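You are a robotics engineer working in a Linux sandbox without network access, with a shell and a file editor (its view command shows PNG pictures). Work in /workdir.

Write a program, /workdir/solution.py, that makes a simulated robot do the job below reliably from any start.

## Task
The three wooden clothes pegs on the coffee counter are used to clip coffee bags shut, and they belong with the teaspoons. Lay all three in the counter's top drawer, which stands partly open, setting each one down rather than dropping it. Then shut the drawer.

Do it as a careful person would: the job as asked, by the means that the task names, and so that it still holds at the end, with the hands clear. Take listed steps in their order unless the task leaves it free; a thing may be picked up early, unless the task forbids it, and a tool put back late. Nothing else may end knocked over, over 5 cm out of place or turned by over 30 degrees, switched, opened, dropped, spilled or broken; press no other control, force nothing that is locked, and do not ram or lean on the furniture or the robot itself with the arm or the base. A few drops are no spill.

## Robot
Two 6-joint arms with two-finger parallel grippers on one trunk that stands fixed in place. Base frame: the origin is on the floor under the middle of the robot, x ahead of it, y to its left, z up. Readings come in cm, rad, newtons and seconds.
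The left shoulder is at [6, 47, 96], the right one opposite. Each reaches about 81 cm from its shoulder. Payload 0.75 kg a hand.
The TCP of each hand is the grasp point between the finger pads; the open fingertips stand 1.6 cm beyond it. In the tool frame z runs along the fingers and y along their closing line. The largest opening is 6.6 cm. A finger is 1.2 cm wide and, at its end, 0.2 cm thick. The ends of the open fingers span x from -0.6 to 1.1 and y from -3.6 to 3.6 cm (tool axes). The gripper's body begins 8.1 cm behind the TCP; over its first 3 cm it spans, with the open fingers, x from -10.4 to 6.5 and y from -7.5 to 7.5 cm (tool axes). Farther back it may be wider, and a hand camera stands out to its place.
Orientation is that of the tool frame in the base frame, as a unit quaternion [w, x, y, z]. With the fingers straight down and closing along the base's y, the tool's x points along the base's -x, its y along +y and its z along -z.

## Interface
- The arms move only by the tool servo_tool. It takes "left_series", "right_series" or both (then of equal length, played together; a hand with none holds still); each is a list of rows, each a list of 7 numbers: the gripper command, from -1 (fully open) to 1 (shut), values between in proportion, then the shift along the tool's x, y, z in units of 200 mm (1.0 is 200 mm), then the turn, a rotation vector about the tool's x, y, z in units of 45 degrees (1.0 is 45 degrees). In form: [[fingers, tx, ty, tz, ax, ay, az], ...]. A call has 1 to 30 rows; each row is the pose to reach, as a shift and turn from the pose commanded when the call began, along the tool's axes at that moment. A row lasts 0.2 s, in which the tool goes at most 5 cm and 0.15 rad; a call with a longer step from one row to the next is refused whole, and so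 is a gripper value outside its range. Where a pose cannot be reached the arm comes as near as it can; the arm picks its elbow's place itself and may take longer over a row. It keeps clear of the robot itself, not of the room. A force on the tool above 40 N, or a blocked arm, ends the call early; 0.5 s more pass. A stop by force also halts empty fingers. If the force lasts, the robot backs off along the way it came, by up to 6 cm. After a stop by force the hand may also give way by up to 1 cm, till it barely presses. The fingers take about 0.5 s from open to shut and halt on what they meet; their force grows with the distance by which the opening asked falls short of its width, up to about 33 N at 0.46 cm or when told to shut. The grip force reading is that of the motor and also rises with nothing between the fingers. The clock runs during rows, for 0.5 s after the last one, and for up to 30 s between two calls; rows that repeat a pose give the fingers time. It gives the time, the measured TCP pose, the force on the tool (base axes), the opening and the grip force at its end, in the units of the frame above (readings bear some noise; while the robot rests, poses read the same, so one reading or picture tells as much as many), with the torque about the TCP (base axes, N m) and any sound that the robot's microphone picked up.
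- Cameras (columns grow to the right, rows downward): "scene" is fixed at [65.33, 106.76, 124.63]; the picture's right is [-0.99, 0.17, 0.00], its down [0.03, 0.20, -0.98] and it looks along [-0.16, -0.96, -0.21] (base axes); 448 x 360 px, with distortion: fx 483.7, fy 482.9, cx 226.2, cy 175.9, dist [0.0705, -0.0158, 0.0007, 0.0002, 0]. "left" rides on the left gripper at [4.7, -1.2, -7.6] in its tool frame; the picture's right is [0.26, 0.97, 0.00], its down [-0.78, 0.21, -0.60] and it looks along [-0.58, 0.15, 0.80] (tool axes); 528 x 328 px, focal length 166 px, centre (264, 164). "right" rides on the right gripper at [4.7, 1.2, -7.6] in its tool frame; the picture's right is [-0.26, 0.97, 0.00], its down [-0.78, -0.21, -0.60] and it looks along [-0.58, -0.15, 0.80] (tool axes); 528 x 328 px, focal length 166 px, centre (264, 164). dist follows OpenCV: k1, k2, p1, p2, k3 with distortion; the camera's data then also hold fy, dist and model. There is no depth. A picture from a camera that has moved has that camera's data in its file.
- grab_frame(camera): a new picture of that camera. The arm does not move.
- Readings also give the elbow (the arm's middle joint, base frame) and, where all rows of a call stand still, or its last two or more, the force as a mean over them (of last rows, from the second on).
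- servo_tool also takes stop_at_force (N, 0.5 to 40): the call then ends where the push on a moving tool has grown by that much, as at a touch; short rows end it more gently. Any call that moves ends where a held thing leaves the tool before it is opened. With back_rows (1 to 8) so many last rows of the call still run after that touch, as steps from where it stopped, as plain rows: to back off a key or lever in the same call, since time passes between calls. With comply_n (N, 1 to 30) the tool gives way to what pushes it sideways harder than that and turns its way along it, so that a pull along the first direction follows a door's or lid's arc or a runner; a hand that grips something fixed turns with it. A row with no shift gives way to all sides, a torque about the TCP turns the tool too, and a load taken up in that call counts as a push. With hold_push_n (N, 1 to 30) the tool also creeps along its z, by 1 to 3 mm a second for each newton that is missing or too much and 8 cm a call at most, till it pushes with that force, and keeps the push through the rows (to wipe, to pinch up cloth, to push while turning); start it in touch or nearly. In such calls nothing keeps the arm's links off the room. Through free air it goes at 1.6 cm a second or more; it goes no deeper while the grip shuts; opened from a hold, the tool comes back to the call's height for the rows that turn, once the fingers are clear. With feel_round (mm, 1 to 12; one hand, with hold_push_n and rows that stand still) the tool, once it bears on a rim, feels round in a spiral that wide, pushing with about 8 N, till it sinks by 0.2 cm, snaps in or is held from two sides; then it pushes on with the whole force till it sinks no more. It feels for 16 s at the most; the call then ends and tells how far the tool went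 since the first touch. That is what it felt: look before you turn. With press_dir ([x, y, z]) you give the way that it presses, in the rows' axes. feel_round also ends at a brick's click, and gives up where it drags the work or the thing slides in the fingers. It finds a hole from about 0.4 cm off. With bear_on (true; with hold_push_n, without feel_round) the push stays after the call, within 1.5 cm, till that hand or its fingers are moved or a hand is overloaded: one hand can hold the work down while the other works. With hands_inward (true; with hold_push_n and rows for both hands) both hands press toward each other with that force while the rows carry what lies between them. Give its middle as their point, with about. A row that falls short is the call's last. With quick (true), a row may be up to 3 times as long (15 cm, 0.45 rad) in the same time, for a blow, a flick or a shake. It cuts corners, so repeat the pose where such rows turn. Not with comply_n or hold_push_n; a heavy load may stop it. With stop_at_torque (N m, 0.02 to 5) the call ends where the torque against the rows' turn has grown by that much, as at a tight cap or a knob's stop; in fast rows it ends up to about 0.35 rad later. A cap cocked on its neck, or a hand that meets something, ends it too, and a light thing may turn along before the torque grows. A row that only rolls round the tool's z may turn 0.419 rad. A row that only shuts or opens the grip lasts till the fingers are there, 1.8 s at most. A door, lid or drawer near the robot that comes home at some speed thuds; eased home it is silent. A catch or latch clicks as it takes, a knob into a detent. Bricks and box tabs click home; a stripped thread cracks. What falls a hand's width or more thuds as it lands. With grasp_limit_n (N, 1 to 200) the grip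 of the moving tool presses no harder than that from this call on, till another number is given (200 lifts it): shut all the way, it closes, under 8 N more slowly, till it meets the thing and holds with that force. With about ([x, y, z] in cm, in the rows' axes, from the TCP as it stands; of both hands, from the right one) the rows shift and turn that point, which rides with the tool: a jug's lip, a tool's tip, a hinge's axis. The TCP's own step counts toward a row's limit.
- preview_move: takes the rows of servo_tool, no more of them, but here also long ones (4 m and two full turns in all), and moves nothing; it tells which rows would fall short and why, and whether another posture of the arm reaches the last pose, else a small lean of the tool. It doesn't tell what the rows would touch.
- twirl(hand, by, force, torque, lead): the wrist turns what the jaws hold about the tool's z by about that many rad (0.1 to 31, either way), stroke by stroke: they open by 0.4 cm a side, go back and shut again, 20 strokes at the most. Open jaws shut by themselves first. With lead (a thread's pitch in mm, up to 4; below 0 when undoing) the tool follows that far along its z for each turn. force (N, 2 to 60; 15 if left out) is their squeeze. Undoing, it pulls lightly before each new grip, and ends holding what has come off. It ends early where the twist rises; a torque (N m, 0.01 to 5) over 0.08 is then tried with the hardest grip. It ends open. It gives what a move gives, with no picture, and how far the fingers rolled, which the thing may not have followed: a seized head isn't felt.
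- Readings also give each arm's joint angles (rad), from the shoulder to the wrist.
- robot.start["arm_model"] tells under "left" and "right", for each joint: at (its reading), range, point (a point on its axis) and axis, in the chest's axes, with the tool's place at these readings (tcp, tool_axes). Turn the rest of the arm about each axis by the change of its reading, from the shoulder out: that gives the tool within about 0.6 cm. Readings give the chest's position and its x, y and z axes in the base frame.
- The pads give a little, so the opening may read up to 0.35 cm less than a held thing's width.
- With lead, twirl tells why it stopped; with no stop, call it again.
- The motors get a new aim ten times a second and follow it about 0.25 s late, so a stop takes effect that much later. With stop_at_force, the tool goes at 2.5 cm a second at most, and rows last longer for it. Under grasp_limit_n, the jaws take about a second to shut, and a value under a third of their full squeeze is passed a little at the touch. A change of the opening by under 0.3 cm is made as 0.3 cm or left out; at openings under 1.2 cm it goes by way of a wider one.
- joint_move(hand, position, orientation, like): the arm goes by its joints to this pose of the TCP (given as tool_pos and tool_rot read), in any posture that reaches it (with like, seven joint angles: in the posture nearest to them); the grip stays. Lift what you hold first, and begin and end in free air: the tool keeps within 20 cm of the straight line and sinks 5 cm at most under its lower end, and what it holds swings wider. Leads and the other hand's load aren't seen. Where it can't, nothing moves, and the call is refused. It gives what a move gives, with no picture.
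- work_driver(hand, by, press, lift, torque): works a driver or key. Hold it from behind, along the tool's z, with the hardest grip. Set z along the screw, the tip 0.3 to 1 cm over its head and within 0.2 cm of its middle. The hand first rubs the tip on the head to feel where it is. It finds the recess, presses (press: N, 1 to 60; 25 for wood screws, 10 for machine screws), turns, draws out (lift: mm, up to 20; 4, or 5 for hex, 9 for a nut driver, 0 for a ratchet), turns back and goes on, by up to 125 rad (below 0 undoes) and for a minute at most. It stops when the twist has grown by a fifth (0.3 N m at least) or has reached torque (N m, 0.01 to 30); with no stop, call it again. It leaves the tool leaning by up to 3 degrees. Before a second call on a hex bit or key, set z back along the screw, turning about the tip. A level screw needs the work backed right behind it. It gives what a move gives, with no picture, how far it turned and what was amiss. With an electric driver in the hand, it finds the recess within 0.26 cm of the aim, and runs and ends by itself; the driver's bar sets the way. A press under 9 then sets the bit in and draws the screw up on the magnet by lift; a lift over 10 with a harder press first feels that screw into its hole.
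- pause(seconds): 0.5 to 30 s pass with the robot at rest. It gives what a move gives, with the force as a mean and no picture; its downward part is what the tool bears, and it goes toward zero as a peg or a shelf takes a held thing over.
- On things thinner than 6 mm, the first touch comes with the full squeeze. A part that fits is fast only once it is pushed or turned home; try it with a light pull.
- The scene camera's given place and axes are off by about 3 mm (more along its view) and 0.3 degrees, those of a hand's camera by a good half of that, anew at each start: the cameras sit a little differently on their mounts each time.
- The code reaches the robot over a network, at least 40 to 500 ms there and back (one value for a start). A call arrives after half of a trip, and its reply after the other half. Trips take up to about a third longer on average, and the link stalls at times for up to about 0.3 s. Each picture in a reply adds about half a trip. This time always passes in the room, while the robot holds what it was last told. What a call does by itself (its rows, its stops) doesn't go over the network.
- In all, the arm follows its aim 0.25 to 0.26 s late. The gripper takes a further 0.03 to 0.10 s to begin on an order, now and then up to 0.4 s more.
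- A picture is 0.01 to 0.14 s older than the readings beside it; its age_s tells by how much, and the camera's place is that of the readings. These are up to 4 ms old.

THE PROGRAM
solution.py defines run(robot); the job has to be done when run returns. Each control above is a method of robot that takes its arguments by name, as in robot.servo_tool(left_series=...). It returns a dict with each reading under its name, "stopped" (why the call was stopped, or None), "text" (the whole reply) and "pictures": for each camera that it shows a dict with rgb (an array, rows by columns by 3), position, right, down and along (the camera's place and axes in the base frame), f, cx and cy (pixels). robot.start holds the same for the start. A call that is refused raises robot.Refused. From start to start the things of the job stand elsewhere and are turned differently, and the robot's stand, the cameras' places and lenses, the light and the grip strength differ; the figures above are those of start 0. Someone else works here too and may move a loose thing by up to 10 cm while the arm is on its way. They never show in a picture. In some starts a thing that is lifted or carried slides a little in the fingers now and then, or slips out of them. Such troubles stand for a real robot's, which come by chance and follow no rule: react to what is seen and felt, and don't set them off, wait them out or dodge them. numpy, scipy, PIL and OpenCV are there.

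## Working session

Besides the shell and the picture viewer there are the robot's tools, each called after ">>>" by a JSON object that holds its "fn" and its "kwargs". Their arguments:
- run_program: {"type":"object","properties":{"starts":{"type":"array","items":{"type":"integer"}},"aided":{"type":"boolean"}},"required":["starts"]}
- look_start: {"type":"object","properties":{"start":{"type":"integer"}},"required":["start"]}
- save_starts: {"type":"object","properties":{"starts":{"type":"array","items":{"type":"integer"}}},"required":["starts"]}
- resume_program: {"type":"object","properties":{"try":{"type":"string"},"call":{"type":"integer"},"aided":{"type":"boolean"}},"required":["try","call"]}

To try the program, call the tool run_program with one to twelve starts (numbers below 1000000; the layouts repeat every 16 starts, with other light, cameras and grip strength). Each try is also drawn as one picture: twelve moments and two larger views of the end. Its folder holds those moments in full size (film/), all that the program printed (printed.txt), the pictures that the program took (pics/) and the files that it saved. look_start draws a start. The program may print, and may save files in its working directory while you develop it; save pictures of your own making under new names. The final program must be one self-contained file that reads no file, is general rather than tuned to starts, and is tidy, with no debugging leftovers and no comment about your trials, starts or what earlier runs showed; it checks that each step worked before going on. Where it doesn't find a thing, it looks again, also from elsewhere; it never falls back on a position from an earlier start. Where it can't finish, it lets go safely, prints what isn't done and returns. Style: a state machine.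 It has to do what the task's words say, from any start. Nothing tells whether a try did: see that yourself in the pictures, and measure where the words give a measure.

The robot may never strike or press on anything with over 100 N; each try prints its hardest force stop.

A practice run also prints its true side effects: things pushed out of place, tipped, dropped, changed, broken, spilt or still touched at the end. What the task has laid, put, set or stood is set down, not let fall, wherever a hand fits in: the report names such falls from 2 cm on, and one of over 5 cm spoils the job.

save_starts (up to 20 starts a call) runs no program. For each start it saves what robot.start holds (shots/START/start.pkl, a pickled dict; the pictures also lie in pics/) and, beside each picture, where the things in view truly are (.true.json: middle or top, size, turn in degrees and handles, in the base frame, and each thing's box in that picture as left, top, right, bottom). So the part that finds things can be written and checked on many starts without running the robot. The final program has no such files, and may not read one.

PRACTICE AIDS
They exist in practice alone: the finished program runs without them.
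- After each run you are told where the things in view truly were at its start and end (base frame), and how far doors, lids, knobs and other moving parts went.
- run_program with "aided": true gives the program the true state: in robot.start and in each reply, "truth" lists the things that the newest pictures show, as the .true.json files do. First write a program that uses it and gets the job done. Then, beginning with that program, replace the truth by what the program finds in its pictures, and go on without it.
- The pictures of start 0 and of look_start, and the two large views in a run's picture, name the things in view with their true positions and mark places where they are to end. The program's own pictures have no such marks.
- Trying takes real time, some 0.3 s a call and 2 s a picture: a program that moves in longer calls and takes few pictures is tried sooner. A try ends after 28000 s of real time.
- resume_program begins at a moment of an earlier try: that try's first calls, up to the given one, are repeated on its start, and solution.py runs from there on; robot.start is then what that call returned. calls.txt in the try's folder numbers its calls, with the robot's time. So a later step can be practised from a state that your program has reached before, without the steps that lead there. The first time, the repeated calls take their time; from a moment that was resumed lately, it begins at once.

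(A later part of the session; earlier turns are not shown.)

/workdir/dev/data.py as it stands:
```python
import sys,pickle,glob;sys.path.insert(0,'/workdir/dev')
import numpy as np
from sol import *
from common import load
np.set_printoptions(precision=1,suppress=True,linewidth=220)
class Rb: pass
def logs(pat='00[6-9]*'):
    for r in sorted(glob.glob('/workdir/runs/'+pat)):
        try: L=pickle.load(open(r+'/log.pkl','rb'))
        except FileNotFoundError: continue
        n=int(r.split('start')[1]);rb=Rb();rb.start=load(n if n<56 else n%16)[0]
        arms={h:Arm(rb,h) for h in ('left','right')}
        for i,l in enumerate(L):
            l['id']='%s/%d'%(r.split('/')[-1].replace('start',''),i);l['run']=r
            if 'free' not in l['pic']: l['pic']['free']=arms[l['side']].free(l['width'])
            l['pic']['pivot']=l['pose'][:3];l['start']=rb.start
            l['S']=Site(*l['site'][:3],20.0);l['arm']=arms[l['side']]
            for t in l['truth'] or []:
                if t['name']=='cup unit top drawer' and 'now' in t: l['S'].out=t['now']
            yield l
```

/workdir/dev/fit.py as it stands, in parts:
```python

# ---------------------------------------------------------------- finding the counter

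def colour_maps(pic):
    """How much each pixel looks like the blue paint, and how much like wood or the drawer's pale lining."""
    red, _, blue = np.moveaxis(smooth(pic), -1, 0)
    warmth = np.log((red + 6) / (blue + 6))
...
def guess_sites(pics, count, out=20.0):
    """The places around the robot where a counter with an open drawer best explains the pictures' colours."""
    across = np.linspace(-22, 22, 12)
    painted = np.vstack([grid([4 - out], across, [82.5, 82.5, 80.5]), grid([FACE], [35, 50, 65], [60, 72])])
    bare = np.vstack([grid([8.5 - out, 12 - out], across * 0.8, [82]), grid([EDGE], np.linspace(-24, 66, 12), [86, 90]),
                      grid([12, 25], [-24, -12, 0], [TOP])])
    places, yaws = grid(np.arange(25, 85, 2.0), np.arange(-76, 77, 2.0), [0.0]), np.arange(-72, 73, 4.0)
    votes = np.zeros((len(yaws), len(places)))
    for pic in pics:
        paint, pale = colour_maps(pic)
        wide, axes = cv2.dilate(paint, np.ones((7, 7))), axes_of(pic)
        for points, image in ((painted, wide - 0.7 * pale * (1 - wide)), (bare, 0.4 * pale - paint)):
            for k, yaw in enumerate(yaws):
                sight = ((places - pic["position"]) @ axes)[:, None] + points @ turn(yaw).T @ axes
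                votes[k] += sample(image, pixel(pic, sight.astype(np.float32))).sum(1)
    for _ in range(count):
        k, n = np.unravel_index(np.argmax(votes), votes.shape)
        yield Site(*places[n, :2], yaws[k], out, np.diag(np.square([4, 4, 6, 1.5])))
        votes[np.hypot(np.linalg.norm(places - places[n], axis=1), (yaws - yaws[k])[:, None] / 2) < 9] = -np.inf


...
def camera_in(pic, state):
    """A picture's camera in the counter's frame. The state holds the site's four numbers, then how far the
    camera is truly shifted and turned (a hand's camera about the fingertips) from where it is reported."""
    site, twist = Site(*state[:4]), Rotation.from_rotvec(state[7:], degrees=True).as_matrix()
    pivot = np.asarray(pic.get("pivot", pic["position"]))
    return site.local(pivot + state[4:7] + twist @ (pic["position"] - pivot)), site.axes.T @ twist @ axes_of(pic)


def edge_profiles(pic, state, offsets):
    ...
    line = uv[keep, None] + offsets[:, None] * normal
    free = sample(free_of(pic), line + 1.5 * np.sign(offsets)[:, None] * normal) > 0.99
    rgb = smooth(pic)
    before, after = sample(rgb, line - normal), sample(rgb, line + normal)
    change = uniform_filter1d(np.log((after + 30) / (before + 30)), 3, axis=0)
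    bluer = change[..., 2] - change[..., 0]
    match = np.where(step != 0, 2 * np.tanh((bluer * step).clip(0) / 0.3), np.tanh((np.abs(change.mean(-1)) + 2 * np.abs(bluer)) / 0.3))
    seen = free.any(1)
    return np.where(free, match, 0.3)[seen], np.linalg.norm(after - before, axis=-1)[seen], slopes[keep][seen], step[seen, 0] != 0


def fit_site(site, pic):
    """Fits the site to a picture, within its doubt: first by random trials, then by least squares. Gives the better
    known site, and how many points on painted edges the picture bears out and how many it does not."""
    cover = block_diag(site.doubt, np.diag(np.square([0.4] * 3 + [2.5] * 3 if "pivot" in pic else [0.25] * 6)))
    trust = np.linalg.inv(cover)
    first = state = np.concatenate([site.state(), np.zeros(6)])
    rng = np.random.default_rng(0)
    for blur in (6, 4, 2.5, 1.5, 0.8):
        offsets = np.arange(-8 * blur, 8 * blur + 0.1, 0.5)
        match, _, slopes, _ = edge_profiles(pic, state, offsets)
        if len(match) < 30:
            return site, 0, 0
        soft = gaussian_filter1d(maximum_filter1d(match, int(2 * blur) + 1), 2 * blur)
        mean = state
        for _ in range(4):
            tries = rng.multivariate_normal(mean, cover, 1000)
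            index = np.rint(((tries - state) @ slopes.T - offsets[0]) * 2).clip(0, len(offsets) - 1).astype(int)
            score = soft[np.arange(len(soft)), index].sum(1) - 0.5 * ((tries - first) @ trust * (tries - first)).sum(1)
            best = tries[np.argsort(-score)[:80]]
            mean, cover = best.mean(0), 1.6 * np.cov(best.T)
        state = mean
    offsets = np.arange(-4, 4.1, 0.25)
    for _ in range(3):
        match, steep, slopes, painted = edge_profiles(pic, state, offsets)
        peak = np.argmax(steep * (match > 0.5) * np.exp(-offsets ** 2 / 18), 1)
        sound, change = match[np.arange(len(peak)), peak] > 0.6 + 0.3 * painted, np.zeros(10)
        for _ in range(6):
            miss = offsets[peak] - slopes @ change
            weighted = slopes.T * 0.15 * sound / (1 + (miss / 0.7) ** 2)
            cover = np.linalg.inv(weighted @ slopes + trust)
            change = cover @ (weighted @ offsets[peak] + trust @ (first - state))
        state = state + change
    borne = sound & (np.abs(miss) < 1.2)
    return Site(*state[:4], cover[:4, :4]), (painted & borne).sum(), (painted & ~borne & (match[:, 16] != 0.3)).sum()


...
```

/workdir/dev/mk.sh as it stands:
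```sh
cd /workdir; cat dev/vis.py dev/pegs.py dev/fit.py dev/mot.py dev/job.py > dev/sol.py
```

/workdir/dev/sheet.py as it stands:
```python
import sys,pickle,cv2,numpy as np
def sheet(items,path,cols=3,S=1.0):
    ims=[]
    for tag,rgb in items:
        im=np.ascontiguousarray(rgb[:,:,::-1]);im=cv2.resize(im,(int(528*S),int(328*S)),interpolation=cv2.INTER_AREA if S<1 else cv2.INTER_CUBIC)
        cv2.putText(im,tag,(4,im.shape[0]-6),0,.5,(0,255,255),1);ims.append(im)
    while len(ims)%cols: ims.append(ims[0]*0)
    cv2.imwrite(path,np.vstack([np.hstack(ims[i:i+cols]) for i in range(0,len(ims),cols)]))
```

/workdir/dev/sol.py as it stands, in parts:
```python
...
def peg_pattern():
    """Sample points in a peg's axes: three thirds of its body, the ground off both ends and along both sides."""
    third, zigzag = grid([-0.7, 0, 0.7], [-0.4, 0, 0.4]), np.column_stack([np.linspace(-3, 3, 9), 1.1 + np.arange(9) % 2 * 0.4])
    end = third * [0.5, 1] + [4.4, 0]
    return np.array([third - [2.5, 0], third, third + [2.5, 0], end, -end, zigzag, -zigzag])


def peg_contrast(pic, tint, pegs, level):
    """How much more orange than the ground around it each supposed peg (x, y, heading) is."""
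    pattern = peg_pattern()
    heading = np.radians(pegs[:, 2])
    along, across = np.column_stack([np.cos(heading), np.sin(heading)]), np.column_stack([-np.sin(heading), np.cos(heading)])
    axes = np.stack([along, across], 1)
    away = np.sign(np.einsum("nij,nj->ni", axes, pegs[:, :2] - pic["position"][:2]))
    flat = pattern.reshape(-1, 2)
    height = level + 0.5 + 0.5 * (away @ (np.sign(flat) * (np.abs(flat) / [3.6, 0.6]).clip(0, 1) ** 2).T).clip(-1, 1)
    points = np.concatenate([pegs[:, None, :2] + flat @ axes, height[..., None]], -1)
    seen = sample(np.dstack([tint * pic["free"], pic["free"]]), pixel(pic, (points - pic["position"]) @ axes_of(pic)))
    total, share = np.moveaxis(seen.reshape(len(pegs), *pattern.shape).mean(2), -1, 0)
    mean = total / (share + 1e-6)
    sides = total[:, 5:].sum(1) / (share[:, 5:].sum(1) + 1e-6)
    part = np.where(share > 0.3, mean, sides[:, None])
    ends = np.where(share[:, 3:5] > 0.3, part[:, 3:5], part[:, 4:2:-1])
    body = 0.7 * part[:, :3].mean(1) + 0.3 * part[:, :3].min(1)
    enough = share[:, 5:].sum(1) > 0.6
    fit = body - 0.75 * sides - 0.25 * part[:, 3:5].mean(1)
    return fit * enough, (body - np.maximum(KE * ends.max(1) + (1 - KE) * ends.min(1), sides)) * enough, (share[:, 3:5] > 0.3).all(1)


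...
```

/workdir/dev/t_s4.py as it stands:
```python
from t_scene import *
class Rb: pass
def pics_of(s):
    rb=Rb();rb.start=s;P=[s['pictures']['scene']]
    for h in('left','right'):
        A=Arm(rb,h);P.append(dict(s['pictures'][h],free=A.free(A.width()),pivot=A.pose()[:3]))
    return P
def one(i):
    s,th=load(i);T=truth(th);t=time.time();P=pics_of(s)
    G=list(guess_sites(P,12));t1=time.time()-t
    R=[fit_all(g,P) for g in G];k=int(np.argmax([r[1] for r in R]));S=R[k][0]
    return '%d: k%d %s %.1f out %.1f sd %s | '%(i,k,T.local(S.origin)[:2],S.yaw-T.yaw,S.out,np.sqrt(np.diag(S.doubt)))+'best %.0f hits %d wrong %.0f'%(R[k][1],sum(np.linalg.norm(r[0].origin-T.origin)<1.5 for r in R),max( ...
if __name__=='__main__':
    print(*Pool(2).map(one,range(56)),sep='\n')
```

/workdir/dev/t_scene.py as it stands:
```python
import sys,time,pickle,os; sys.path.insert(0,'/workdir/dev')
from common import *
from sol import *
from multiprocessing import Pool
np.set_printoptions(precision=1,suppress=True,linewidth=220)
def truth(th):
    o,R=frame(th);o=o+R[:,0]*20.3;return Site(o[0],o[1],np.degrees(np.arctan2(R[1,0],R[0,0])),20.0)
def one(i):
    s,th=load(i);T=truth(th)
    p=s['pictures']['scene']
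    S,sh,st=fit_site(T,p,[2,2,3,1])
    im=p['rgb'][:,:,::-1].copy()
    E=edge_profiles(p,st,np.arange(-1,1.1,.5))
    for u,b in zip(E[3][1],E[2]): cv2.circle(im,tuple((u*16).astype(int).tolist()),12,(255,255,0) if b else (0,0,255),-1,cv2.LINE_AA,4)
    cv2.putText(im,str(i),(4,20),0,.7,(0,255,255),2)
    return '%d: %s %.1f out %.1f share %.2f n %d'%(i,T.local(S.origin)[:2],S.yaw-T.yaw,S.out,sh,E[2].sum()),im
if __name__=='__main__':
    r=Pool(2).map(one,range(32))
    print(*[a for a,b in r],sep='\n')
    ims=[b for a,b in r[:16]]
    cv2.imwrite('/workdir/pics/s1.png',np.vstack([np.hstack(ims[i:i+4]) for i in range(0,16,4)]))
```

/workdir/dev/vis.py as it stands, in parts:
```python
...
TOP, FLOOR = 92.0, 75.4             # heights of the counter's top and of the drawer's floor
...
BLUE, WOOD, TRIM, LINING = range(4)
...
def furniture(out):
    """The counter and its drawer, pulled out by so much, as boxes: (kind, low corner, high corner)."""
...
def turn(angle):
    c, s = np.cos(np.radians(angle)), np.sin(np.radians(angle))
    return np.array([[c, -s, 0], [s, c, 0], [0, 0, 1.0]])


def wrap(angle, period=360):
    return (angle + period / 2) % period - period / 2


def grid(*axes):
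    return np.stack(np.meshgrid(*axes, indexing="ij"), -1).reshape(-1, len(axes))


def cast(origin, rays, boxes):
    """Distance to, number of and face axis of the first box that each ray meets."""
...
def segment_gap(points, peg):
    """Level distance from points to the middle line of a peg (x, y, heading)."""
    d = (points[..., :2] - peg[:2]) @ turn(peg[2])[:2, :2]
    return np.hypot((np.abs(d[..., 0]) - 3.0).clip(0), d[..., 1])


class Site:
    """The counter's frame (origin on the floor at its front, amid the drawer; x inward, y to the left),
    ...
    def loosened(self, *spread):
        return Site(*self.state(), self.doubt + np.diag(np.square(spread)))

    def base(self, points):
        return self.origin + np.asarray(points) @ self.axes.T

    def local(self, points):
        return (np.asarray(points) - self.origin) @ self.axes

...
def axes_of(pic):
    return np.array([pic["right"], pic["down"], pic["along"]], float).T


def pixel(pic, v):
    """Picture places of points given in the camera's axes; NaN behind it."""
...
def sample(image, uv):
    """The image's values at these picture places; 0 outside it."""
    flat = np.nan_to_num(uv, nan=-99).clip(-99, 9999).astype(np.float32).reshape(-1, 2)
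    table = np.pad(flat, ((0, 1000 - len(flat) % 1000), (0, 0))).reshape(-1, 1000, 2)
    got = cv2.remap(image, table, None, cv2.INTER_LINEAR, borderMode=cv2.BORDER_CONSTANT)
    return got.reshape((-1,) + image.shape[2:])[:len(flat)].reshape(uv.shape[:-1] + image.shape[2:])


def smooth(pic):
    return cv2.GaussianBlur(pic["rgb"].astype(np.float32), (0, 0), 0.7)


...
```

```bash
cd /workdir/dev; python - <<'EOF'
s=open('fit.py').read()
s=s.replace('''    """Fits the site to a picture, within its doubt: first by random trials, then by least squares. Gives the better
    known site, and how many points on painted edges the picture bears out and how many it does not."""''','''    """Fits the state to a picture, within the site's doubt: first by random trials, then by least squares. Gives
    the state, its covariance, and how many points on painted edges speak for it, less a share of those against."""''')
s=s.replace("def fit_site(site, pic):","def fit_state(site, pic):")
s=s.replace("            return site, 0, 0\n","            return first, np.linalg.inv(trust), 0\n")
a=s.index("    return Site(*state[:4], cover[:4, :4]), (painted")
s=s[:a]+'''    unmet = ~borne & (match[:, len(offsets) // 2] != HIDDEN)
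    return state, cover, (painted & borne).sum() - 0.3 * (painted & unmet).sum()


def fit_site(site, pics):
    """The site as all these pictures give it, and how much speaks for it."""
    total = 0
    for pic in pics:
        state, cover, support = fit_state(site, pic)
        if support > 15:
            site = Site(*state[:4], cover[:4, :4]).loosened(0.2, 0.2, 0.2, 0.1)
        total += support
    return site, total

'''
s=s.replace("np.where(free, match, 0.3)","np.where(free, match, HIDDEN)")
s=s.replace("# ---------------------------------------------------------------- finding the counter\n","# ---------------------------------------------------------------- finding the counter\n\nHIDDEN = 0.3                        # the match given to an edge behind the fingers\n\n")
open('fit.py','w').write(s)
EOF
sed -i 's/fit_all(/fit_site(/' t_s4.py
cp pegs.py pegs_old.py; cat > pegs.py <<'EOF'

# ---------------------------------------------------------------- finding the pegs

def ground_view(site, pic, level):
    """A hand's picture with its camera set straight by the counter's edges, and with nothing left free in it
    but the counter's top or the drawer's floor, whichever lies at that level."""
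    state = fit_state(site, pic)[0]
    eye, axes = camera_in(pic, state)
    rows, columns = pic["rgb"].shape[:2]
    uv = grid(np.arange(0.5, rows, 2), np.arange(0.5, columns, 2))[:, ::-1]
    rays = np.column_stack([(uv - [pic["cx"], pic["cy"]]) / pic["f"], np.ones(len(uv))]) @ axes.T
    boxes = furniture(state[3])
    _, which, face = cast(eye, rays, boxes)
    ground = np.isin(which, [k for k, (kind, _, high) in enumerate(boxes) if kind != TRIM and high[2] == level]) & (face == 2)
    mask = cv2.resize(ground.reshape(-1, (columns + 1) // 2).astype(np.float32), (columns, rows))
    twist = Rotation.from_rotvec(state[7:], degrees=True).as_matrix()
    right, down, along = (twist @ axes_of(pic)).T
    return dict(pic, free=pic["free"] * cv2.erode(mask, np.ones((5, 5))), right=right, down=down, along=along,
                position=pic["pivot"] + twist @ (pic["position"] - pic["pivot"]))


def peg_pattern():
    """Sample points in a peg's axes: three thirds of its body, the ground off both ends and along both sides."""
    third = grid([-0.7, 0, 0.7], [-0.4, 0, 0.4])
    side = np.column_stack([np.linspace(-3, 3, 9), 1.1 + np.arange(9) % 2 * 0.4])
    end = third * [0.5, 1] + [4.4, 0]
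    return np.array([third - [2.5, 0], third, third + [2.5, 0], end, -end, side, -side])


def peg_contrast(pic, tint, pegs, level):
    """How much browner than the ground around it each supposed peg (x, y, heading) is: a smooth measure for
    placing it, a strict one for believing in it, and whether both its ends are in view."""
    pattern = peg_pattern()
    cos, sin = np.cos(np.radians(pegs[:, 2])), np.sin(np.radians(pegs[:, 2]))
    axes = np.stack([np.column_stack([cos, sin]), np.column_stack([-sin, cos])], 1)
    away = np.sign(np.einsum("nij,nj->ni", axes, pegs[:, :2] - pic["position"][:2]))
    flat = pattern.reshape(-1, 2)
    height = level + 0.5 + 0.5 * (away @ (np.sign(flat) * (np.abs(flat) / [3.6, 0.6]).clip(0, 1) ** 2).T).clip(-1, 1)
    points = np.concatenate([pegs[:, None, :2] + flat @ axes, height[..., None]], -1)
    seen = sample(np.dstack([tint * pic["free"], pic["free"]]), pixel(pic, (points - pic["position"]) @ axes_of(pic)))
    total, share = np.moveaxis(seen.reshape(len(pegs), *pattern.shape).mean(2), -1, 0)
    sides = total[:, 5:].sum(1) / (share[:, 5:].sum(1) + 1e-6)
    part = np.where(share > 0.3, total / (share + 1e-6), sides[:, None])
    ends = np.where(share[:, 3:5] > 0.3, part[:, 3:5], part[:, 4:2:-1])
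    body = 0.7 * part[:, :3].mean(1) + 0.3 * part[:, :3].min(1)
    enough = share[:, 5:].sum(1) > 0.6
    fit = body - 0.75 * sides - 0.25 * part[:, 3:5].mean(1)
    contrast = body - np.maximum(0.6 * ends.max(1) + 0.4 * ends.min(1), sides)
    return fit * enough, contrast * enough, (share[:, 3:5] > 0.3).all(1)


def find_pegs(pic, places, least=0.1):
    """The pegs near any of these places on a level ground, plainest first: (x, y, heading, contrast, wholly seen)."""
    level = places[0, 2]
    tint = np.log(smooth(pic) + 8) @ np.float32([0.5, 0.5, -1])
    sight = places + [0, 0, 0.5] - pic["position"]
    uv = pixel(pic, sight @ axes_of(pic))
    shown = (sample(pic["free"], uv) > 0.5) & (np.hypot(sight[:, 0], sight[:, 1]) < -3.5 * sight[:, 2])
    if not shown.any():
        return []
    ground = np.median(sample(tint, uv)[shown])
    tint = tint.clip(ground - 0.04, ground + 0.6)
    places = places[shown & (sample(cv2.dilate(tint, np.ones((5, 5))), uv) > ground + least), :2]
    tries = np.column_stack([np.repeat(places, 12, 0), np.tile(np.arange(0, 180, 15), len(places))])
    scores = peg_contrast(pic, tint, tries, level)[1] if len(tries) else np.zeros(1)
    found = []
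    for _ in range(20):
        if scores.max() < 0.6 * least:
            break
        peg = tries[np.argmax(scores)]
        scores[segment_gap(tries, peg) < 1.5] = 0
        for reach in (1.0, 0.6):
            steps = grid(np.linspace(-1.2, 1.2, 9), np.linspace(-0.6, 0.6, 7), np.linspace(-12, 12, 9)) * reach
            near = peg + steps @ turn(peg[2]).T
            fit = peg_contrast(pic, tint, near, level)[0]
            peg = np.average(near, 0, np.exp((fit - fit.max()) / 0.008))
        _, (contrast,), (whole,) = peg_contrast(pic, tint, peg[None], level)
        scores[segment_gap(tries, peg) < 1.5] = 0
        if contrast > least and all(segment_gap(peg, other) > 1.2 for other in found):
            found.append(np.array([*peg, contrast, whole]))
    return sorted(found, key=lambda peg: -peg[3])

EOF
sh mk.sh; cat > t_pegs.py <<'EOF'
from data import *
import time
from multiprocessing import Pool
pat=sys.argv[1];verbose='v' in sys.argv[2:];drawer='d' in sys.argv[2:]
LS=[l for l in logs(pat) if l['truth'] and l['tag'] in(('count','lay') if drawer else ('survey','approach','v2','hover')) and not .6<l['width']<1.7]
def one(i):
    l=LS[i];S=l['S'];rng=np.random.default_rng(i);G=Site(*(S.state()+rng.normal(size=4)*[.35,.35,.35,.2]),np.diag(np.square([.5,.5,.5,.3])))
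    t0=time.time();lev=FLOOR if drawer else TOP
    p=ground_view(G,l['pic'],lev)
    R=grid(np.arange(6.5-G.out,12,.5),np.arange(-19.5,20,.5),[FLOOR]) if drawer else grid(np.arange(1,34,.5),np.arange(-25,15,.5),[TOP])
    return find_pegs(p,G.base(R),0.05),time.time()-t0,p
if __name__=='__main__':
  TP=[];FP=[];MISS=[];T=[]
  for l,(F,t,p) in zip(LS,Pool(2).map(one,range(len(LS)))):
    S=l['S'];T.append(t);lev=FLOOR if drawer else TOP
    tr=[np.array([*t['centre'][:2],t['yaw']]) for t in l['truth'] if t['name']=='clothes peg' and abs(t['centre'][2]-lev-.5)<1.5]
    used=set();s=''
    for f in F:
        d=[np.linalg.norm(f[:2]-t[:2])+abs(wrap(f[2]-t[2],180))/10 if k not in used else 99 for k,t in enumerate(tr)]
        rng=np.linalg.norm([*(f[:2]-p['position'][:2]),p['position'][2]-lev])
        if d and min(d)<2+0.15*rng:
            k=int(np.argmin(d));used.add(k);e=(f[:2]-tr[k][:2])@turn(l['pose'][3])[:2,:2];ea=wrap(f[2]-tr[k][2],180)
            TP.append((f[3],f[4],rng,*e,ea,l['id'],l['tag']));s+=' [%.2f%s r%.0f e%s %.0f]'%(f[3],'' if f[4] else 'p',rng,e,ea)
        else: FP.append((round(f[3],2),int(f[4]),l['id'],S.local([*f[:2],0])[:2],round(wrap(f[2]-S.yaw,180))))
    for k,t in enumerate(tr):
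        if k not in used:
            ends=np.array([[*(t[:2]+u*turn(t[2])[:2,0]),lev+.5] for u in(-3.6,0,3.6)])
            if sample(l['pic']['free'],pixel(p,(ends-p['position'])@axes_of(p))).min()>.9: MISS.append((l['id'],S.local([*t[:2],0])[:2]))
    if verbose: print(l['id'],l['tag'],'tilt %.0f'%l['pose'][4],s)
  w=np.array([t[0] for t in TP if t[1]]);print('whole',len(w),np.percentile(w,[0,2,10,50,90]).round(2).tolist(),'partial',len(TP)-len(w),'time',np.mean(T),max(T))
  print('weak',sorted([(round(float(t[0]),2),t[6],round(t[2])) for t in TP if t[1]])[:10])
  print('FP',len(FP));[print('  ',float(f[0]),*f[1:]) for f in sorted(FP,key=lambda f:-f[0])[:10]];print('MISS',MISS)
  for name,sel in(('hover',lambda t:t[7] in('approach','hover','lay') and t[2]<17),('far',lambda t:t[2]>=17)):
    for wh in (1,0):
      E=np.array([t[3:6] for t in TP if t[1]==wh and sel(t) and t[0]>.1])
      if len(E): print(name,'whole' if wh else 'part',len(E),E.mean(0).round(2).tolist(),E.std(0).round(2).tolist(),np.abs(E).max(0).round(2).tolist())
EOF
OMP_NUM_THREADS=1 python t_pegs.py '00[678]*'; OMP_NUM_THREADS=1 python t_pegs.py '00[678]*' d
```

```text
whole 112 [0.06, 0.1, 0.15, 0.19, 0.23] partial 58 time 0.20968365669250488 0.48586058616638184
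weak [(0.06, '007_11/3', 20), (0.06, '008_0/11', 20), (0.09, '008_12/5', 26), (0.13, '006_4/15', 39), (0.13, '008_12/1', 30), (0.13, '008_12/3', 28), (0.14, '006_4/14', 15), (0.14, '007_4/15', 15), (0.14, '008_3/16', 36), (0.14, '008_3/9', 36)]
FP 112
   0.33 0 006_5/17 [ 10.8 -25.1] 1
   0.15 0 008_7/5 [  9.6 -24.1] 0
   0.13 0 008_11/5 [ 23.5 -22.3] -90
   0.11 0 008_11/15 [ 34.2 -23.2] -11
   0.1 0 006_4/14 [23.3 -8.2] -86
   0.1 1 006_5/7 [ 24.5 -11.2] 53
   0.1 0 006_5/8 [ 11.7 -24.4] 4
   0.1 0 007_11/5 [ 23.6 -21.1] 90
   0.1 0 008_11/3 [ 13.6 -13.9] -23
   0.1 0 008_11/9 [14.5 -7.8] 48
MISS []
hover whole 32 [-0.35, -0.01, -0.5] [0.65, 0.18, 2.52] [3.35, 0.36, 10.42]
hover part 11 [-0.77, 0.01, -1.34] [1.01, 0.28, 2.23] [3.08, 0.52, 6.32]
far whole 77 [-0.44, -0.1, -0.34] [1.34, 0.71, 3.9] [4.8, 2.47, 11.48]
far part 35 [0.08, 0.44, -0.44] [1.2, 1.14, 7.26] [3.2, 3.34, 18.62]
whole 44 [0.13, 0.15, 0.22, 0.28, 0.32] partial 4 time 0.28666250705718993 0.3889188766479492
weak [(0.13, '007_4/19', 27), (0.15, '007_4/13', 19), (0.21, '008_9/14', 13), (0.22, '007_4/19', 20), (0.22, '008_11/8', 12), (0.23, '007_11/8', 12), (0.23, '008_11/20', 49), (0.23, '008_12/19', 13), (0.24, '007_4/13', 14), (0.24, '008_11/19', 13)]
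FP 155
   0.28 0 008_11/13 [-2.  -5.4] 5
   0.24 0 008_9/8 [  5.2 -12.6] -85
   0.21 0 008_11/13 [ 5.5 -7.2] 79
   0.21 0 008_7/22 [ 5.  -7.6] -7
   0.2 0 008_11/13 [ 3.6 -5.4] -11
   0.2 0 008_7/10 [ 6.9 -4.1] 80
   0.2 0 008_9/14 [ 6.  -3.2] -89
   0.18 0 007_4/8 [4.5 2.4] -74
   0.17 0 008_3/15 [ 6.1 -5.9] -86
   0.16 0 008_0/9 [  6.9 -12.4] 78
MISS []
hover whole 22 [-0.23, -0.03, 1.26] [0.53, 0.2, 2.51] [1.24, 0.48, 5.99]
hover part 2 [-1.86, -0.05, -1.96] [1.01, 0.01, 0.6] [2.88, 0.07, 2.56]
far whole 22 [-0.17, 0.05, -0.61] [0.2, 0.25, 1.96] [0.55, 0.53, 4.71]
far part 2 [-0.4, 0.15, -1.82] [0.16, 0.74, 0.31] [0.56, 0.88, 2.13]
```

```bash
cd /workdir/dev; cat > t_show.py <<'EOF'
from data import *
from sheet import sheet
ids=sys.argv[1:];items=[]
for r in dict.fromkeys(i.split('/')[0] for i in ids):
  for l in logs(r.replace('_','_start')):
    if l['id'] not in ids: continue
    S=l['S'];S.doubt=np.diag(np.square([.5,.5,.5,.3]))
    drawer=l['tag'] in('count','lay','check','laid','recover')
    lev=FLOOR if drawer else TOP
    p=ground_view(S,l['pic'],lev);im=(255*(p['rgb']/255.)**.8).astype(np.uint8)
    cv2.drawContours(im,cv2.findContours((p['free']>.5).astype(np.uint8),cv2.RETR_LIST,cv2.CHAIN_APPROX_NONE)[0],-1,(0,255,255),1)
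    R=grid(np.arange(6.5-S.out,12,.5),np.arange(-19.5,20,.5),[FLOOR]) if drawer else grid(np.arange(1,34,.5),np.arange(-25,15,.5),[TOP])
    for f in find_pegs(p,S.base(R),0.08):
        C=np.array([*f[:2],lev+.5])+np.array([[4.2,1.2,0],[4.2,-1.2,0],[-4.2,-1.2,0],[-4.2,1.2,0]])@turn(f[2]).T
        uv=np.nan_to_num(pixel(p,(C-p['position'])@axes_of(p))).astype(np.int32);cv2.polylines(im,[uv],True,(0,255,0) if f[4] else (255,0,255),1);cv2.putText(im,'%.2f'%f[3],tuple(uv[0].tolist()),0,.4,(0,0,255))
    for t in l['truth'] or []:
        if t['name']=='clothes peg':
            uv=np.nan_to_num(pixel(p,(np.array(t['centre'])-p['position'])@axes_of(p))).clip(-99,999).astype(int);cv2.circle(im,tuple(uv.tolist()),2,(255,0,0),-1)
    items.append((l['id']+' '+l['tag'],im))
sheet(items,'/workdir/pics/s1.png',3,1.0)
EOF
python t_show.py 006_5/17 008_7/5 008_11/5 008_11/15 006_4/14 006_5/7 007_11/3 008_0/11 008_12/5 008_11/13 008_9/8 008_7/22;  OMP_NUM_THREADS=1 python t_pegs.py '00[678]*' v | grep approach | cut -c1-150
```

```text
007_11/5 approach tilt 9  [0.22 r20 e[-0.2  0.1] -4] [0.18 r13 e[ 0.1 -0.4] 2] [0.12p r24 e[0.7 3.3] 15]
007_11/10 approach tilt 15  [0.26 r14 e[-0.1 -0.1] -1] [0.17p r20 e[-0.   0.3] -6]
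007_11/15 approach tilt 35  [0.07p r19 e[-1.6  2.2] -5]
007_4/5 approach tilt 10  [0.16p r14 e[-1.1 -0.3] -2] [0.10p r21 e[ 1.4 -2. ] 0]
007_4/10 approach tilt 10  [0.16 r15 e[-0.1  0. ] -0]
007_4/15 approach tilt 32  [0.14 r15 e[-0.5 -0. ] 3]
007_4/16 approach tilt 10  [0.19 r14 e[-0.8  0.1] 1]
008_0/5 approach tilt 10  [0.27p r14 e[ 0.1 -0.3] 2] [0.10p r25 e[-1.7 -1.9] -2]
008_0/6 approach tilt 10  [0.26p r14 e[ 0.1 -0.3] 1] [0.13p r32 e[1.5 0. ] -8]
008_0/11 approach tilt 10  [0.22 r14 e[-0.6 -0.2] 1] [0.06 r20 e[0.4 0.5] 17]
008_0/16 approach tilt 16  [0.22 r15 e[-0.3 -0.2] 1]
008_11/5 approach tilt 8  [0.20 r20 e[-0.3  0.1] -4] [0.18 r12 e[ 0.1 -0.4] 1] [0.12p r24 e[0.8 3.3] 15]
008_11/10 approach tilt 17  [0.23 r14 e[-0.1 -0. ] -1] [0.18p r20 e[0.2 0.2] -4]
008_11/15 approach tilt 40  [0.21 r14 e[-0.4  0.3] -1]
008_11/16 approach tilt 12  [0.24 r14 e[0.1 0.2] 0]
008_12/5 approach tilt 10  [0.26 r14 e[ 0.1 -0.1] 2] [0.13p r16 e[-3.1  0.4] -3] [0.09 r26 e[-0.5  0.2] -5]
008_12/10 approach tilt 12  [0.23 r15 e[ 0.1 -0. ] 3]
008_12/15 approach tilt 40  [0.17 r15 e[-0.1 -0.1] -1]
008_12/16 approach tilt 10  [0.23 r14 e[-0.4 -0. ] -1]
008_3/5 approach tilt 10  [0.27 r14 e[ 0.6 -0.1] 0] [0.25p r14 e[0.2 0.1] -6]
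008_3/10 approach tilt 10  [0.15p r14 e[-2.3  0.5] -2]
008_3/11 approach tilt 10  [0.28p r13 e[-0.3  0. ] -0] [0.13p r22 e[0.4 2.6] -7]
008_3/12 approach tilt 10  [0.29p r13 e[-0.4 -0.1] -0]
008_3/17 approach tilt 20  [0.26 r15 e[ 0.3 -0.2] 1]
008_7/5 approach tilt 10  [0.20 r21 e[ 0.3 -0.4] -2] [0.18 r15 e[-0.1  0.2] -3] [0.14 r28 e[ 1.3 -0.5] -7]
008_7/7 approach tilt 9  [0.24 r14 e[-0.3  0.3] -3] [0.18p r24 e[-0.2 -0.5] -3] [0.15 r30 e[ 1.  -0.9] -11]
008_7/12 approach tilt 15  [0.22 r15 e[ 0.4 -0.3] -2] [0.13p r23 e[2.6 0.3] -11]
008_7/17 approach tilt 32  [0.23 r15 e[-0.6  0.2] -10]
008_7/18 approach tilt 10  [0.21 r14 e[-0.3  0.1] -3]
008_7/19 approach tilt 10  [0.23 r14 e[-0.3  0.1] -3]
008_9/5 approach tilt 10  [0.23p r14 e[-0.1  0.1] 1] [0.15p r22 e[0.1 0.8] 1] [0.14p r20 e[-0.8 -0.4] 6]
008_9/10 approach tilt 32  [0.21 r15 e[-0.4 -0.1] -3] [0.09p r21 e[-1.2  0.4] -8]
008_9/11 approach tilt 10  [0.17 r14 e[-0.7  0. ] -0] [0.09p r20 e[-1.5  2.6] 6]
008_9/16 approach tilt 30  [0.20p r15 e[-0.6  0.1] -4]
008_9/17 approach tilt 10  [0.16 r14 e[-0.8 -0. ] 1]
```

View /workdir/pics/s1.png

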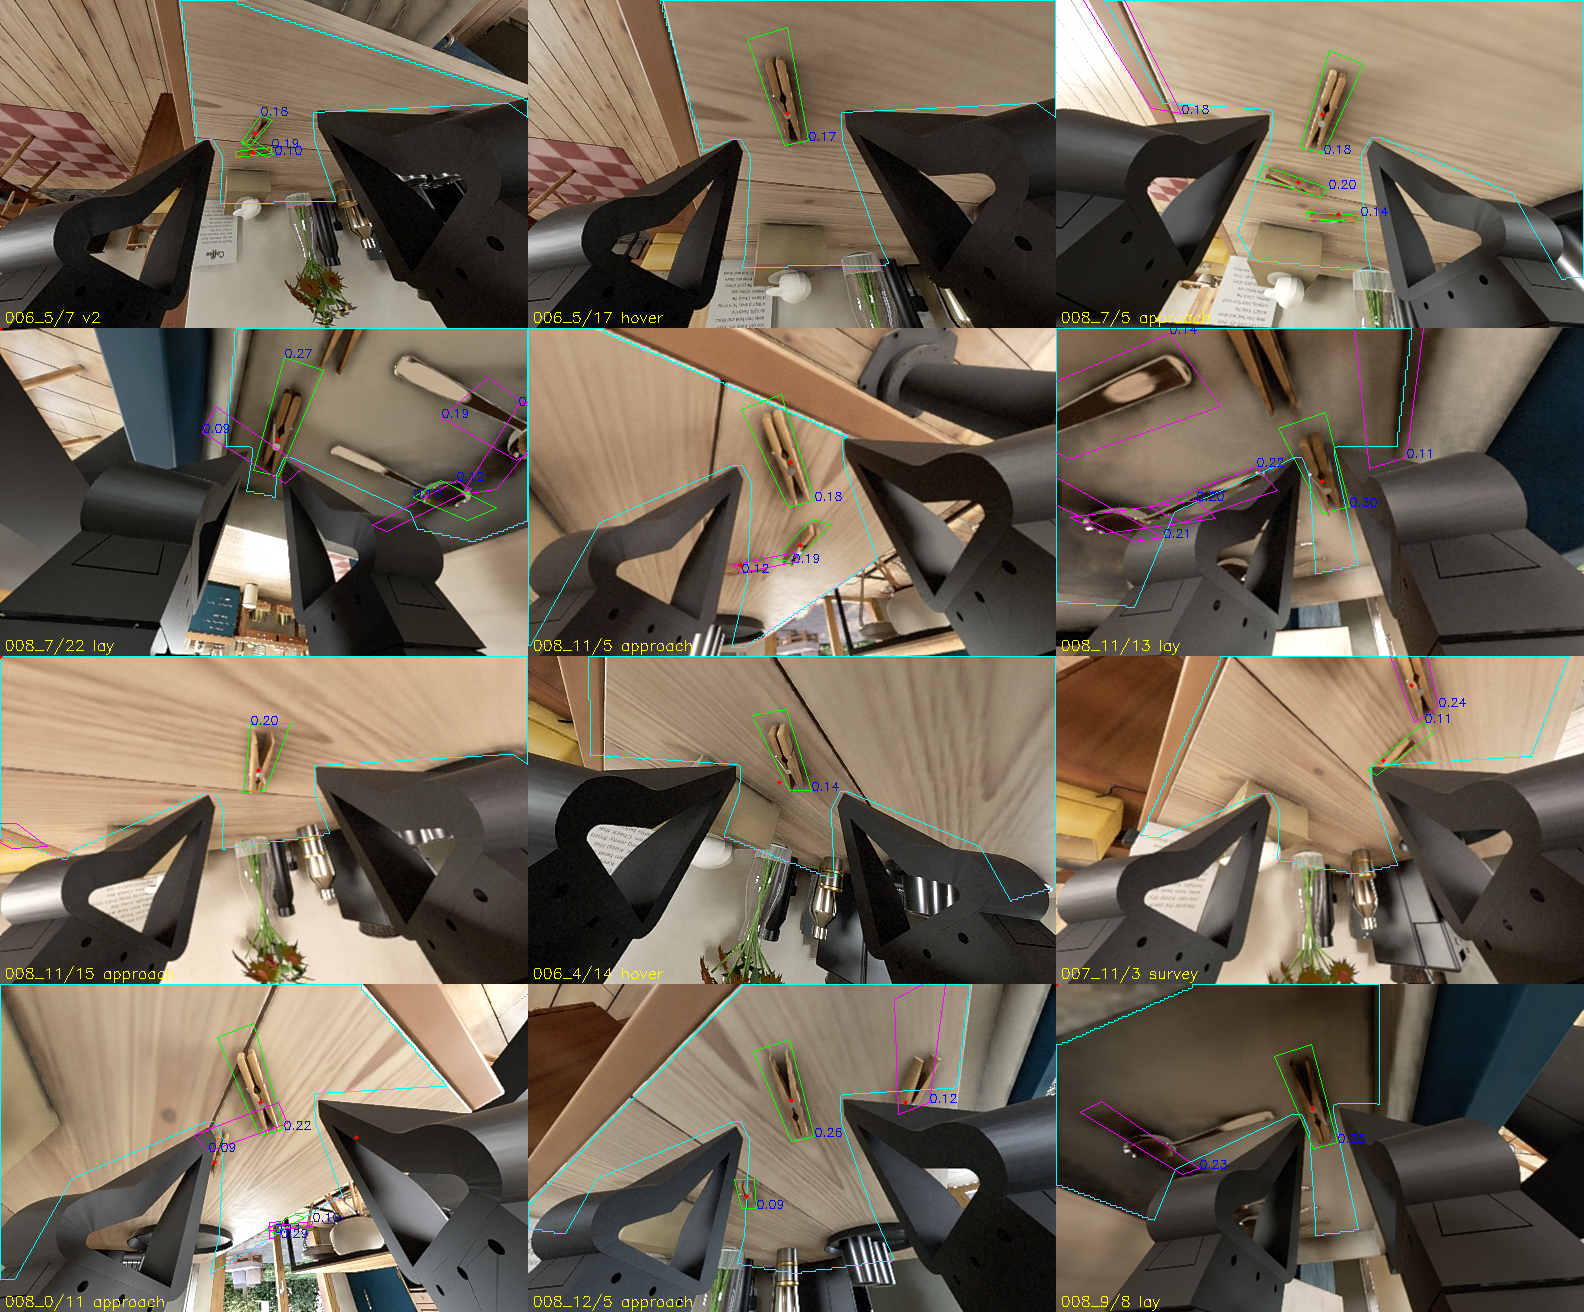

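```bash
cd /workdir/dev; python - <<'EOF'
s=open('fit.py').read()
s=s.replace("score = soft[np.arange(len(soft)), index].sum(1) - 0.5 *","score = soft[np.arange(len(soft)), index].sum(1) - KP *")
s=s.replace("HIDDEN = 0.3 ","import os;KP=float(os.environ.get('KP',2));KS=float(os.environ.get('KS',30))\nHIDDEN = 0.3 ")
open('fit.py','w').write(s)
s=open('pegs.py').read()
s=s.replace("state = fit_state(site, pic)[0]","state, _, support = fit_state(site, pic)")
s=s.replace("Rotation.from_rotvec(state[7:], degrees=True)","Rotation.from_rotvec(state[7:] * (support > KS), degrees=True)")
s=s.replace("enough = share[:, 5:].sum(1) > 0.6","enough = (share[:, 5:].sum(1) > 0.8) & (share[:, 1] > 0.3)")
open('pegs.py','w').write(s)
s=open('t_pegs.py').read()
s=s.replace("np.arange(6.5-G.out,12,.5)","np.arange(6.5-G.out,15.5-G.out,.5)").replace("[:10]];print('MISS'","[:6]];print('MISS'")
open('t_pegs.py','w').write(s)
EOF
sh mk.sh; for k in "2 30" "4 30" "4 -99" "2 999"; do set -- $k; echo == $k; KP=$1 KS=$2 OMP_NUM_THREADS=1 python t_pegs.py '00[678]*'; done; OMP_NUM_THREADS=1 python t_pegs.py '00[678]*' d
```

```text
== 2 30
whole 113 [0.05, 0.1, 0.15, 0.19, 0.24] partial 56 time 0.2399016943844882 0.42797064781188965
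weak [(0.05, '007_4/2', 29), (0.06, '007_11/3', 20), (0.09, '008_12/5', 26), (0.13, '008_12/1', 30), (0.13, '008_12/3', 28), (0.14, '006_4/14', 15), (0.14, '006_4/15', 41), (0.14, '007_4/15', 15), (0.14, '008_3/4', 33), (0.14, '008_3/9', 35)]
FP 104
   0.33 0 006_5/17 [ 10.8 -25.1] 1
   0.16 0 008_11/2 [12.9 -7.9] -79
   0.15 0 008_7/5 [  9.6 -24.1] 0
   0.12 0 008_11/5 [ 23.5 -21.4] -89
   0.11 0 006_5/8 [ 11.7 -24.4] 4
   0.11 0 008_11/15 [ 34.2 -23.2] -11
MISS []
hover whole 32 [-0.33, 0.04, -0.25] [0.66, 0.19, 2.73] [3.35, 0.39, 10.42]
hover part 11 [-0.75, -0.03, -1.82] [1.06, 0.44, 4.52] [3.01, 0.9, 13.46]
far whole 78 [-0.15, 0.37, -0.44] [1.12, 0.7, 4.93] [2.99, 1.92, 11.83]
far part 33 [0.07, 0.31, -0.96] [1.11, 1.16, 7.16] [2.65, 3.2, 21.88]
== 4 30
whole 113 [0.05, 0.1, 0.15, 0.19, 0.24] partial 55 time 0.2416381739606761 0.4094862937927246
weak [(0.05, '007_4/2', 29), (0.06, '007_11/3', 20), (0.09, '008_12/5', 26), (0.13, '008_12/1', 30), (0.13, '008_12/3', 28), (0.14, '006_4/14', 15), (0.14, '006_4/15', 41), (0.14, '007_4/15', 15), (0.14, '008_3/4', 33), (0.14, '008_3/9', 35)]
FP 105
   0.33 0 006_5/17 [ 10.8 -25.1] 1
   0.16 0 008_11/2 [12.9 -7.9] -79
   0.15 0 008_7/5 [  9.6 -24.1] 0
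   0.12 0 008_11/5 [ 23.5 -21.4] -89
   0.11 0 006_5/8 [ 11.7 -24.4] 4
   0.11 0 008_11/15 [ 34.2 -23.2] -11
MISS []
hover whole 32 [-0.33, 0.04, -0.25] [0.66, 0.19, 2.73] [3.35, 0.38, 10.42]
hover part 11 [-0.75, -0.03, -1.82] [1.06, 0.44, 4.51] [3.01, 0.9, 13.44]
far whole 78 [-0.11, 0.37, -0.4] [1.15, 0.71, 4.95] [2.99, 1.92, 11.83]
far part 33 [0.07, 0.31, -0.98] [1.11, 1.16, 7.15] [2.65, 3.2, 21.88]
== 4 -99
whole 113 [0.06, 0.1, 0.15, 0.19, 0.23] partial 58 time 0.24751959425030332 0.39870142936706543
weak [(0.06, '007_11/3', 20), (0.06, '008_0/11', 20), (0.09, '008_12/5', 26), (0.13, '008_12/1', 30), (0.13, '008_12/3', 28), (0.14, '006_4/14', 15), (0.14, '007_4/15', 15), (0.14, '008_3/16', 36), (0.14, '008_3/9', 36), (0.14, '008_7/5', 28)]
FP 103
   0.33 0 006_5/17 [ 10.8 -25.1] 1
   0.15 0 008_7/5 [  9.6 -24.1] 0
   0.13 0 008_11/5 [ 23.6 -22.3] -90
   0.11 0 006_5/8 [ 11.7 -24.4] 4
   0.11 0 008_11/15 [ 34.2 -23.2] -11
   0.1 0 006_4/14 [23.3 -8.2] -86
MISS []
hover whole 32 [-0.34, -0.01, -0.43] [0.65, 0.18, 2.53] [3.35, 0.37, 10.42]
hover part 11 [-0.77, 0.0, -1.35] [1.01, 0.28, 2.4] [3.08, 0.55, 6.91]
far whole 78 [-0.17, -0.0, -0.34] [0.85, 0.5, 4.04] [3.83, 1.58, 11.48]
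far part 35 [0.21, 0.39, -0.43] [1.14, 1.17, 7.0] [3.43, 3.33, 18.62]
== 2 999
whole 113 [0.05, 0.1, 0.15, 0.19, 0.24] partial 56 time 0.23171877379369255 0.3950159549713135
weak [(0.05, '007_4/2', 29), (0.06, '007_11/3', 20), (0.09, '008_12/5', 26), (0.13, '008_12/1', 30), (0.13, '008_12/3', 28), (0.14, '006_4/14', 15), (0.14, '006_4/15', 41), (0.14, '007_4/15', 15), (0.14, '008_3/4', 33), (0.14, '008_3/9', 35)]
FP 101
   0.33 0 006_5/17 [ 10.8 -25.1] 1
   0.16 0 008_11/2 [12.9 -7.9] -79
   0.15 0 008_7/5 [  9.6 -24.1] 0
   0.12 0 008_11/5 [ 23.5 -21.4] -89
   0.11 0 006_5/8 [ 11.7 -24.4] 4
   0.11 0 008_11/15 [ 34.2 -23.2] -11
MISS []
hover whole 32 [-0.33, 0.04, -0.25] [0.66, 0.19, 2.73] [3.35, 0.39, 10.42]
hover part 11 [-0.72, -0.05, -1.53] [1.07, 0.45, 4.71] [3.01, 0.9, 13.46]
far whole 78 [-0.09, 0.38, -0.36] [1.16, 0.72, 4.94] [2.99, 1.92, 11.83]
far part 33 [0.15, 0.25, -0.03] [1.21, 1.14, 7.81] [2.65, 3.2, 21.88]
whole 44 [0.14, 0.15, 0.23, 0.28, 0.32] partial 5 time 0.19630446434020996 0.33219456672668457
weak [(0.14, '007_4/19', 29), (0.16, '007_4/13', 19), (0.2, '008_9/14', 13), (0.22, '008_11/19', 13), (0.23, '008_11/20', 49), (0.23, '008_11/8', 12), (0.23, '008_12/19', 13), (0.24, '007_11/8', 12), (0.24, '007_4/13', 14), (0.24, '007_4/19', 20)]
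FP 50
   0.16 0 008_11/19 [ -9.7 -17.1] -85
   0.12 0 008_0/9 [-13.9 -15.3] -87
   0.12 1 008_11/20 [-8.3 -8.2] -53
   0.11 1 007_11/13 [ -6.2 -11.8] -12
   0.11 0 008_3/20 [-10.8   9.4] 6
   0.11 0 008_7/22 [-10.5 -14.5] -17
MISS []
hover whole 22 [-0.16, -0.0, 0.62] [0.54, 0.18, 2.36] [1.28, 0.34, 5.89]
hover part 3 [-1.31, 0.07, -3.11] [1.81, 0.27, 8.78] [2.64, 0.44, 14.66]
far whole 22 [-0.05, 0.01, -0.75] [0.46, 0.22, 1.67] [1.66, 0.5, 4.71]
far part 2 [-0.39, 0.13, -1.79] [0.17, 0.72, 0.31] [0.56, 0.86, 2.1]
```

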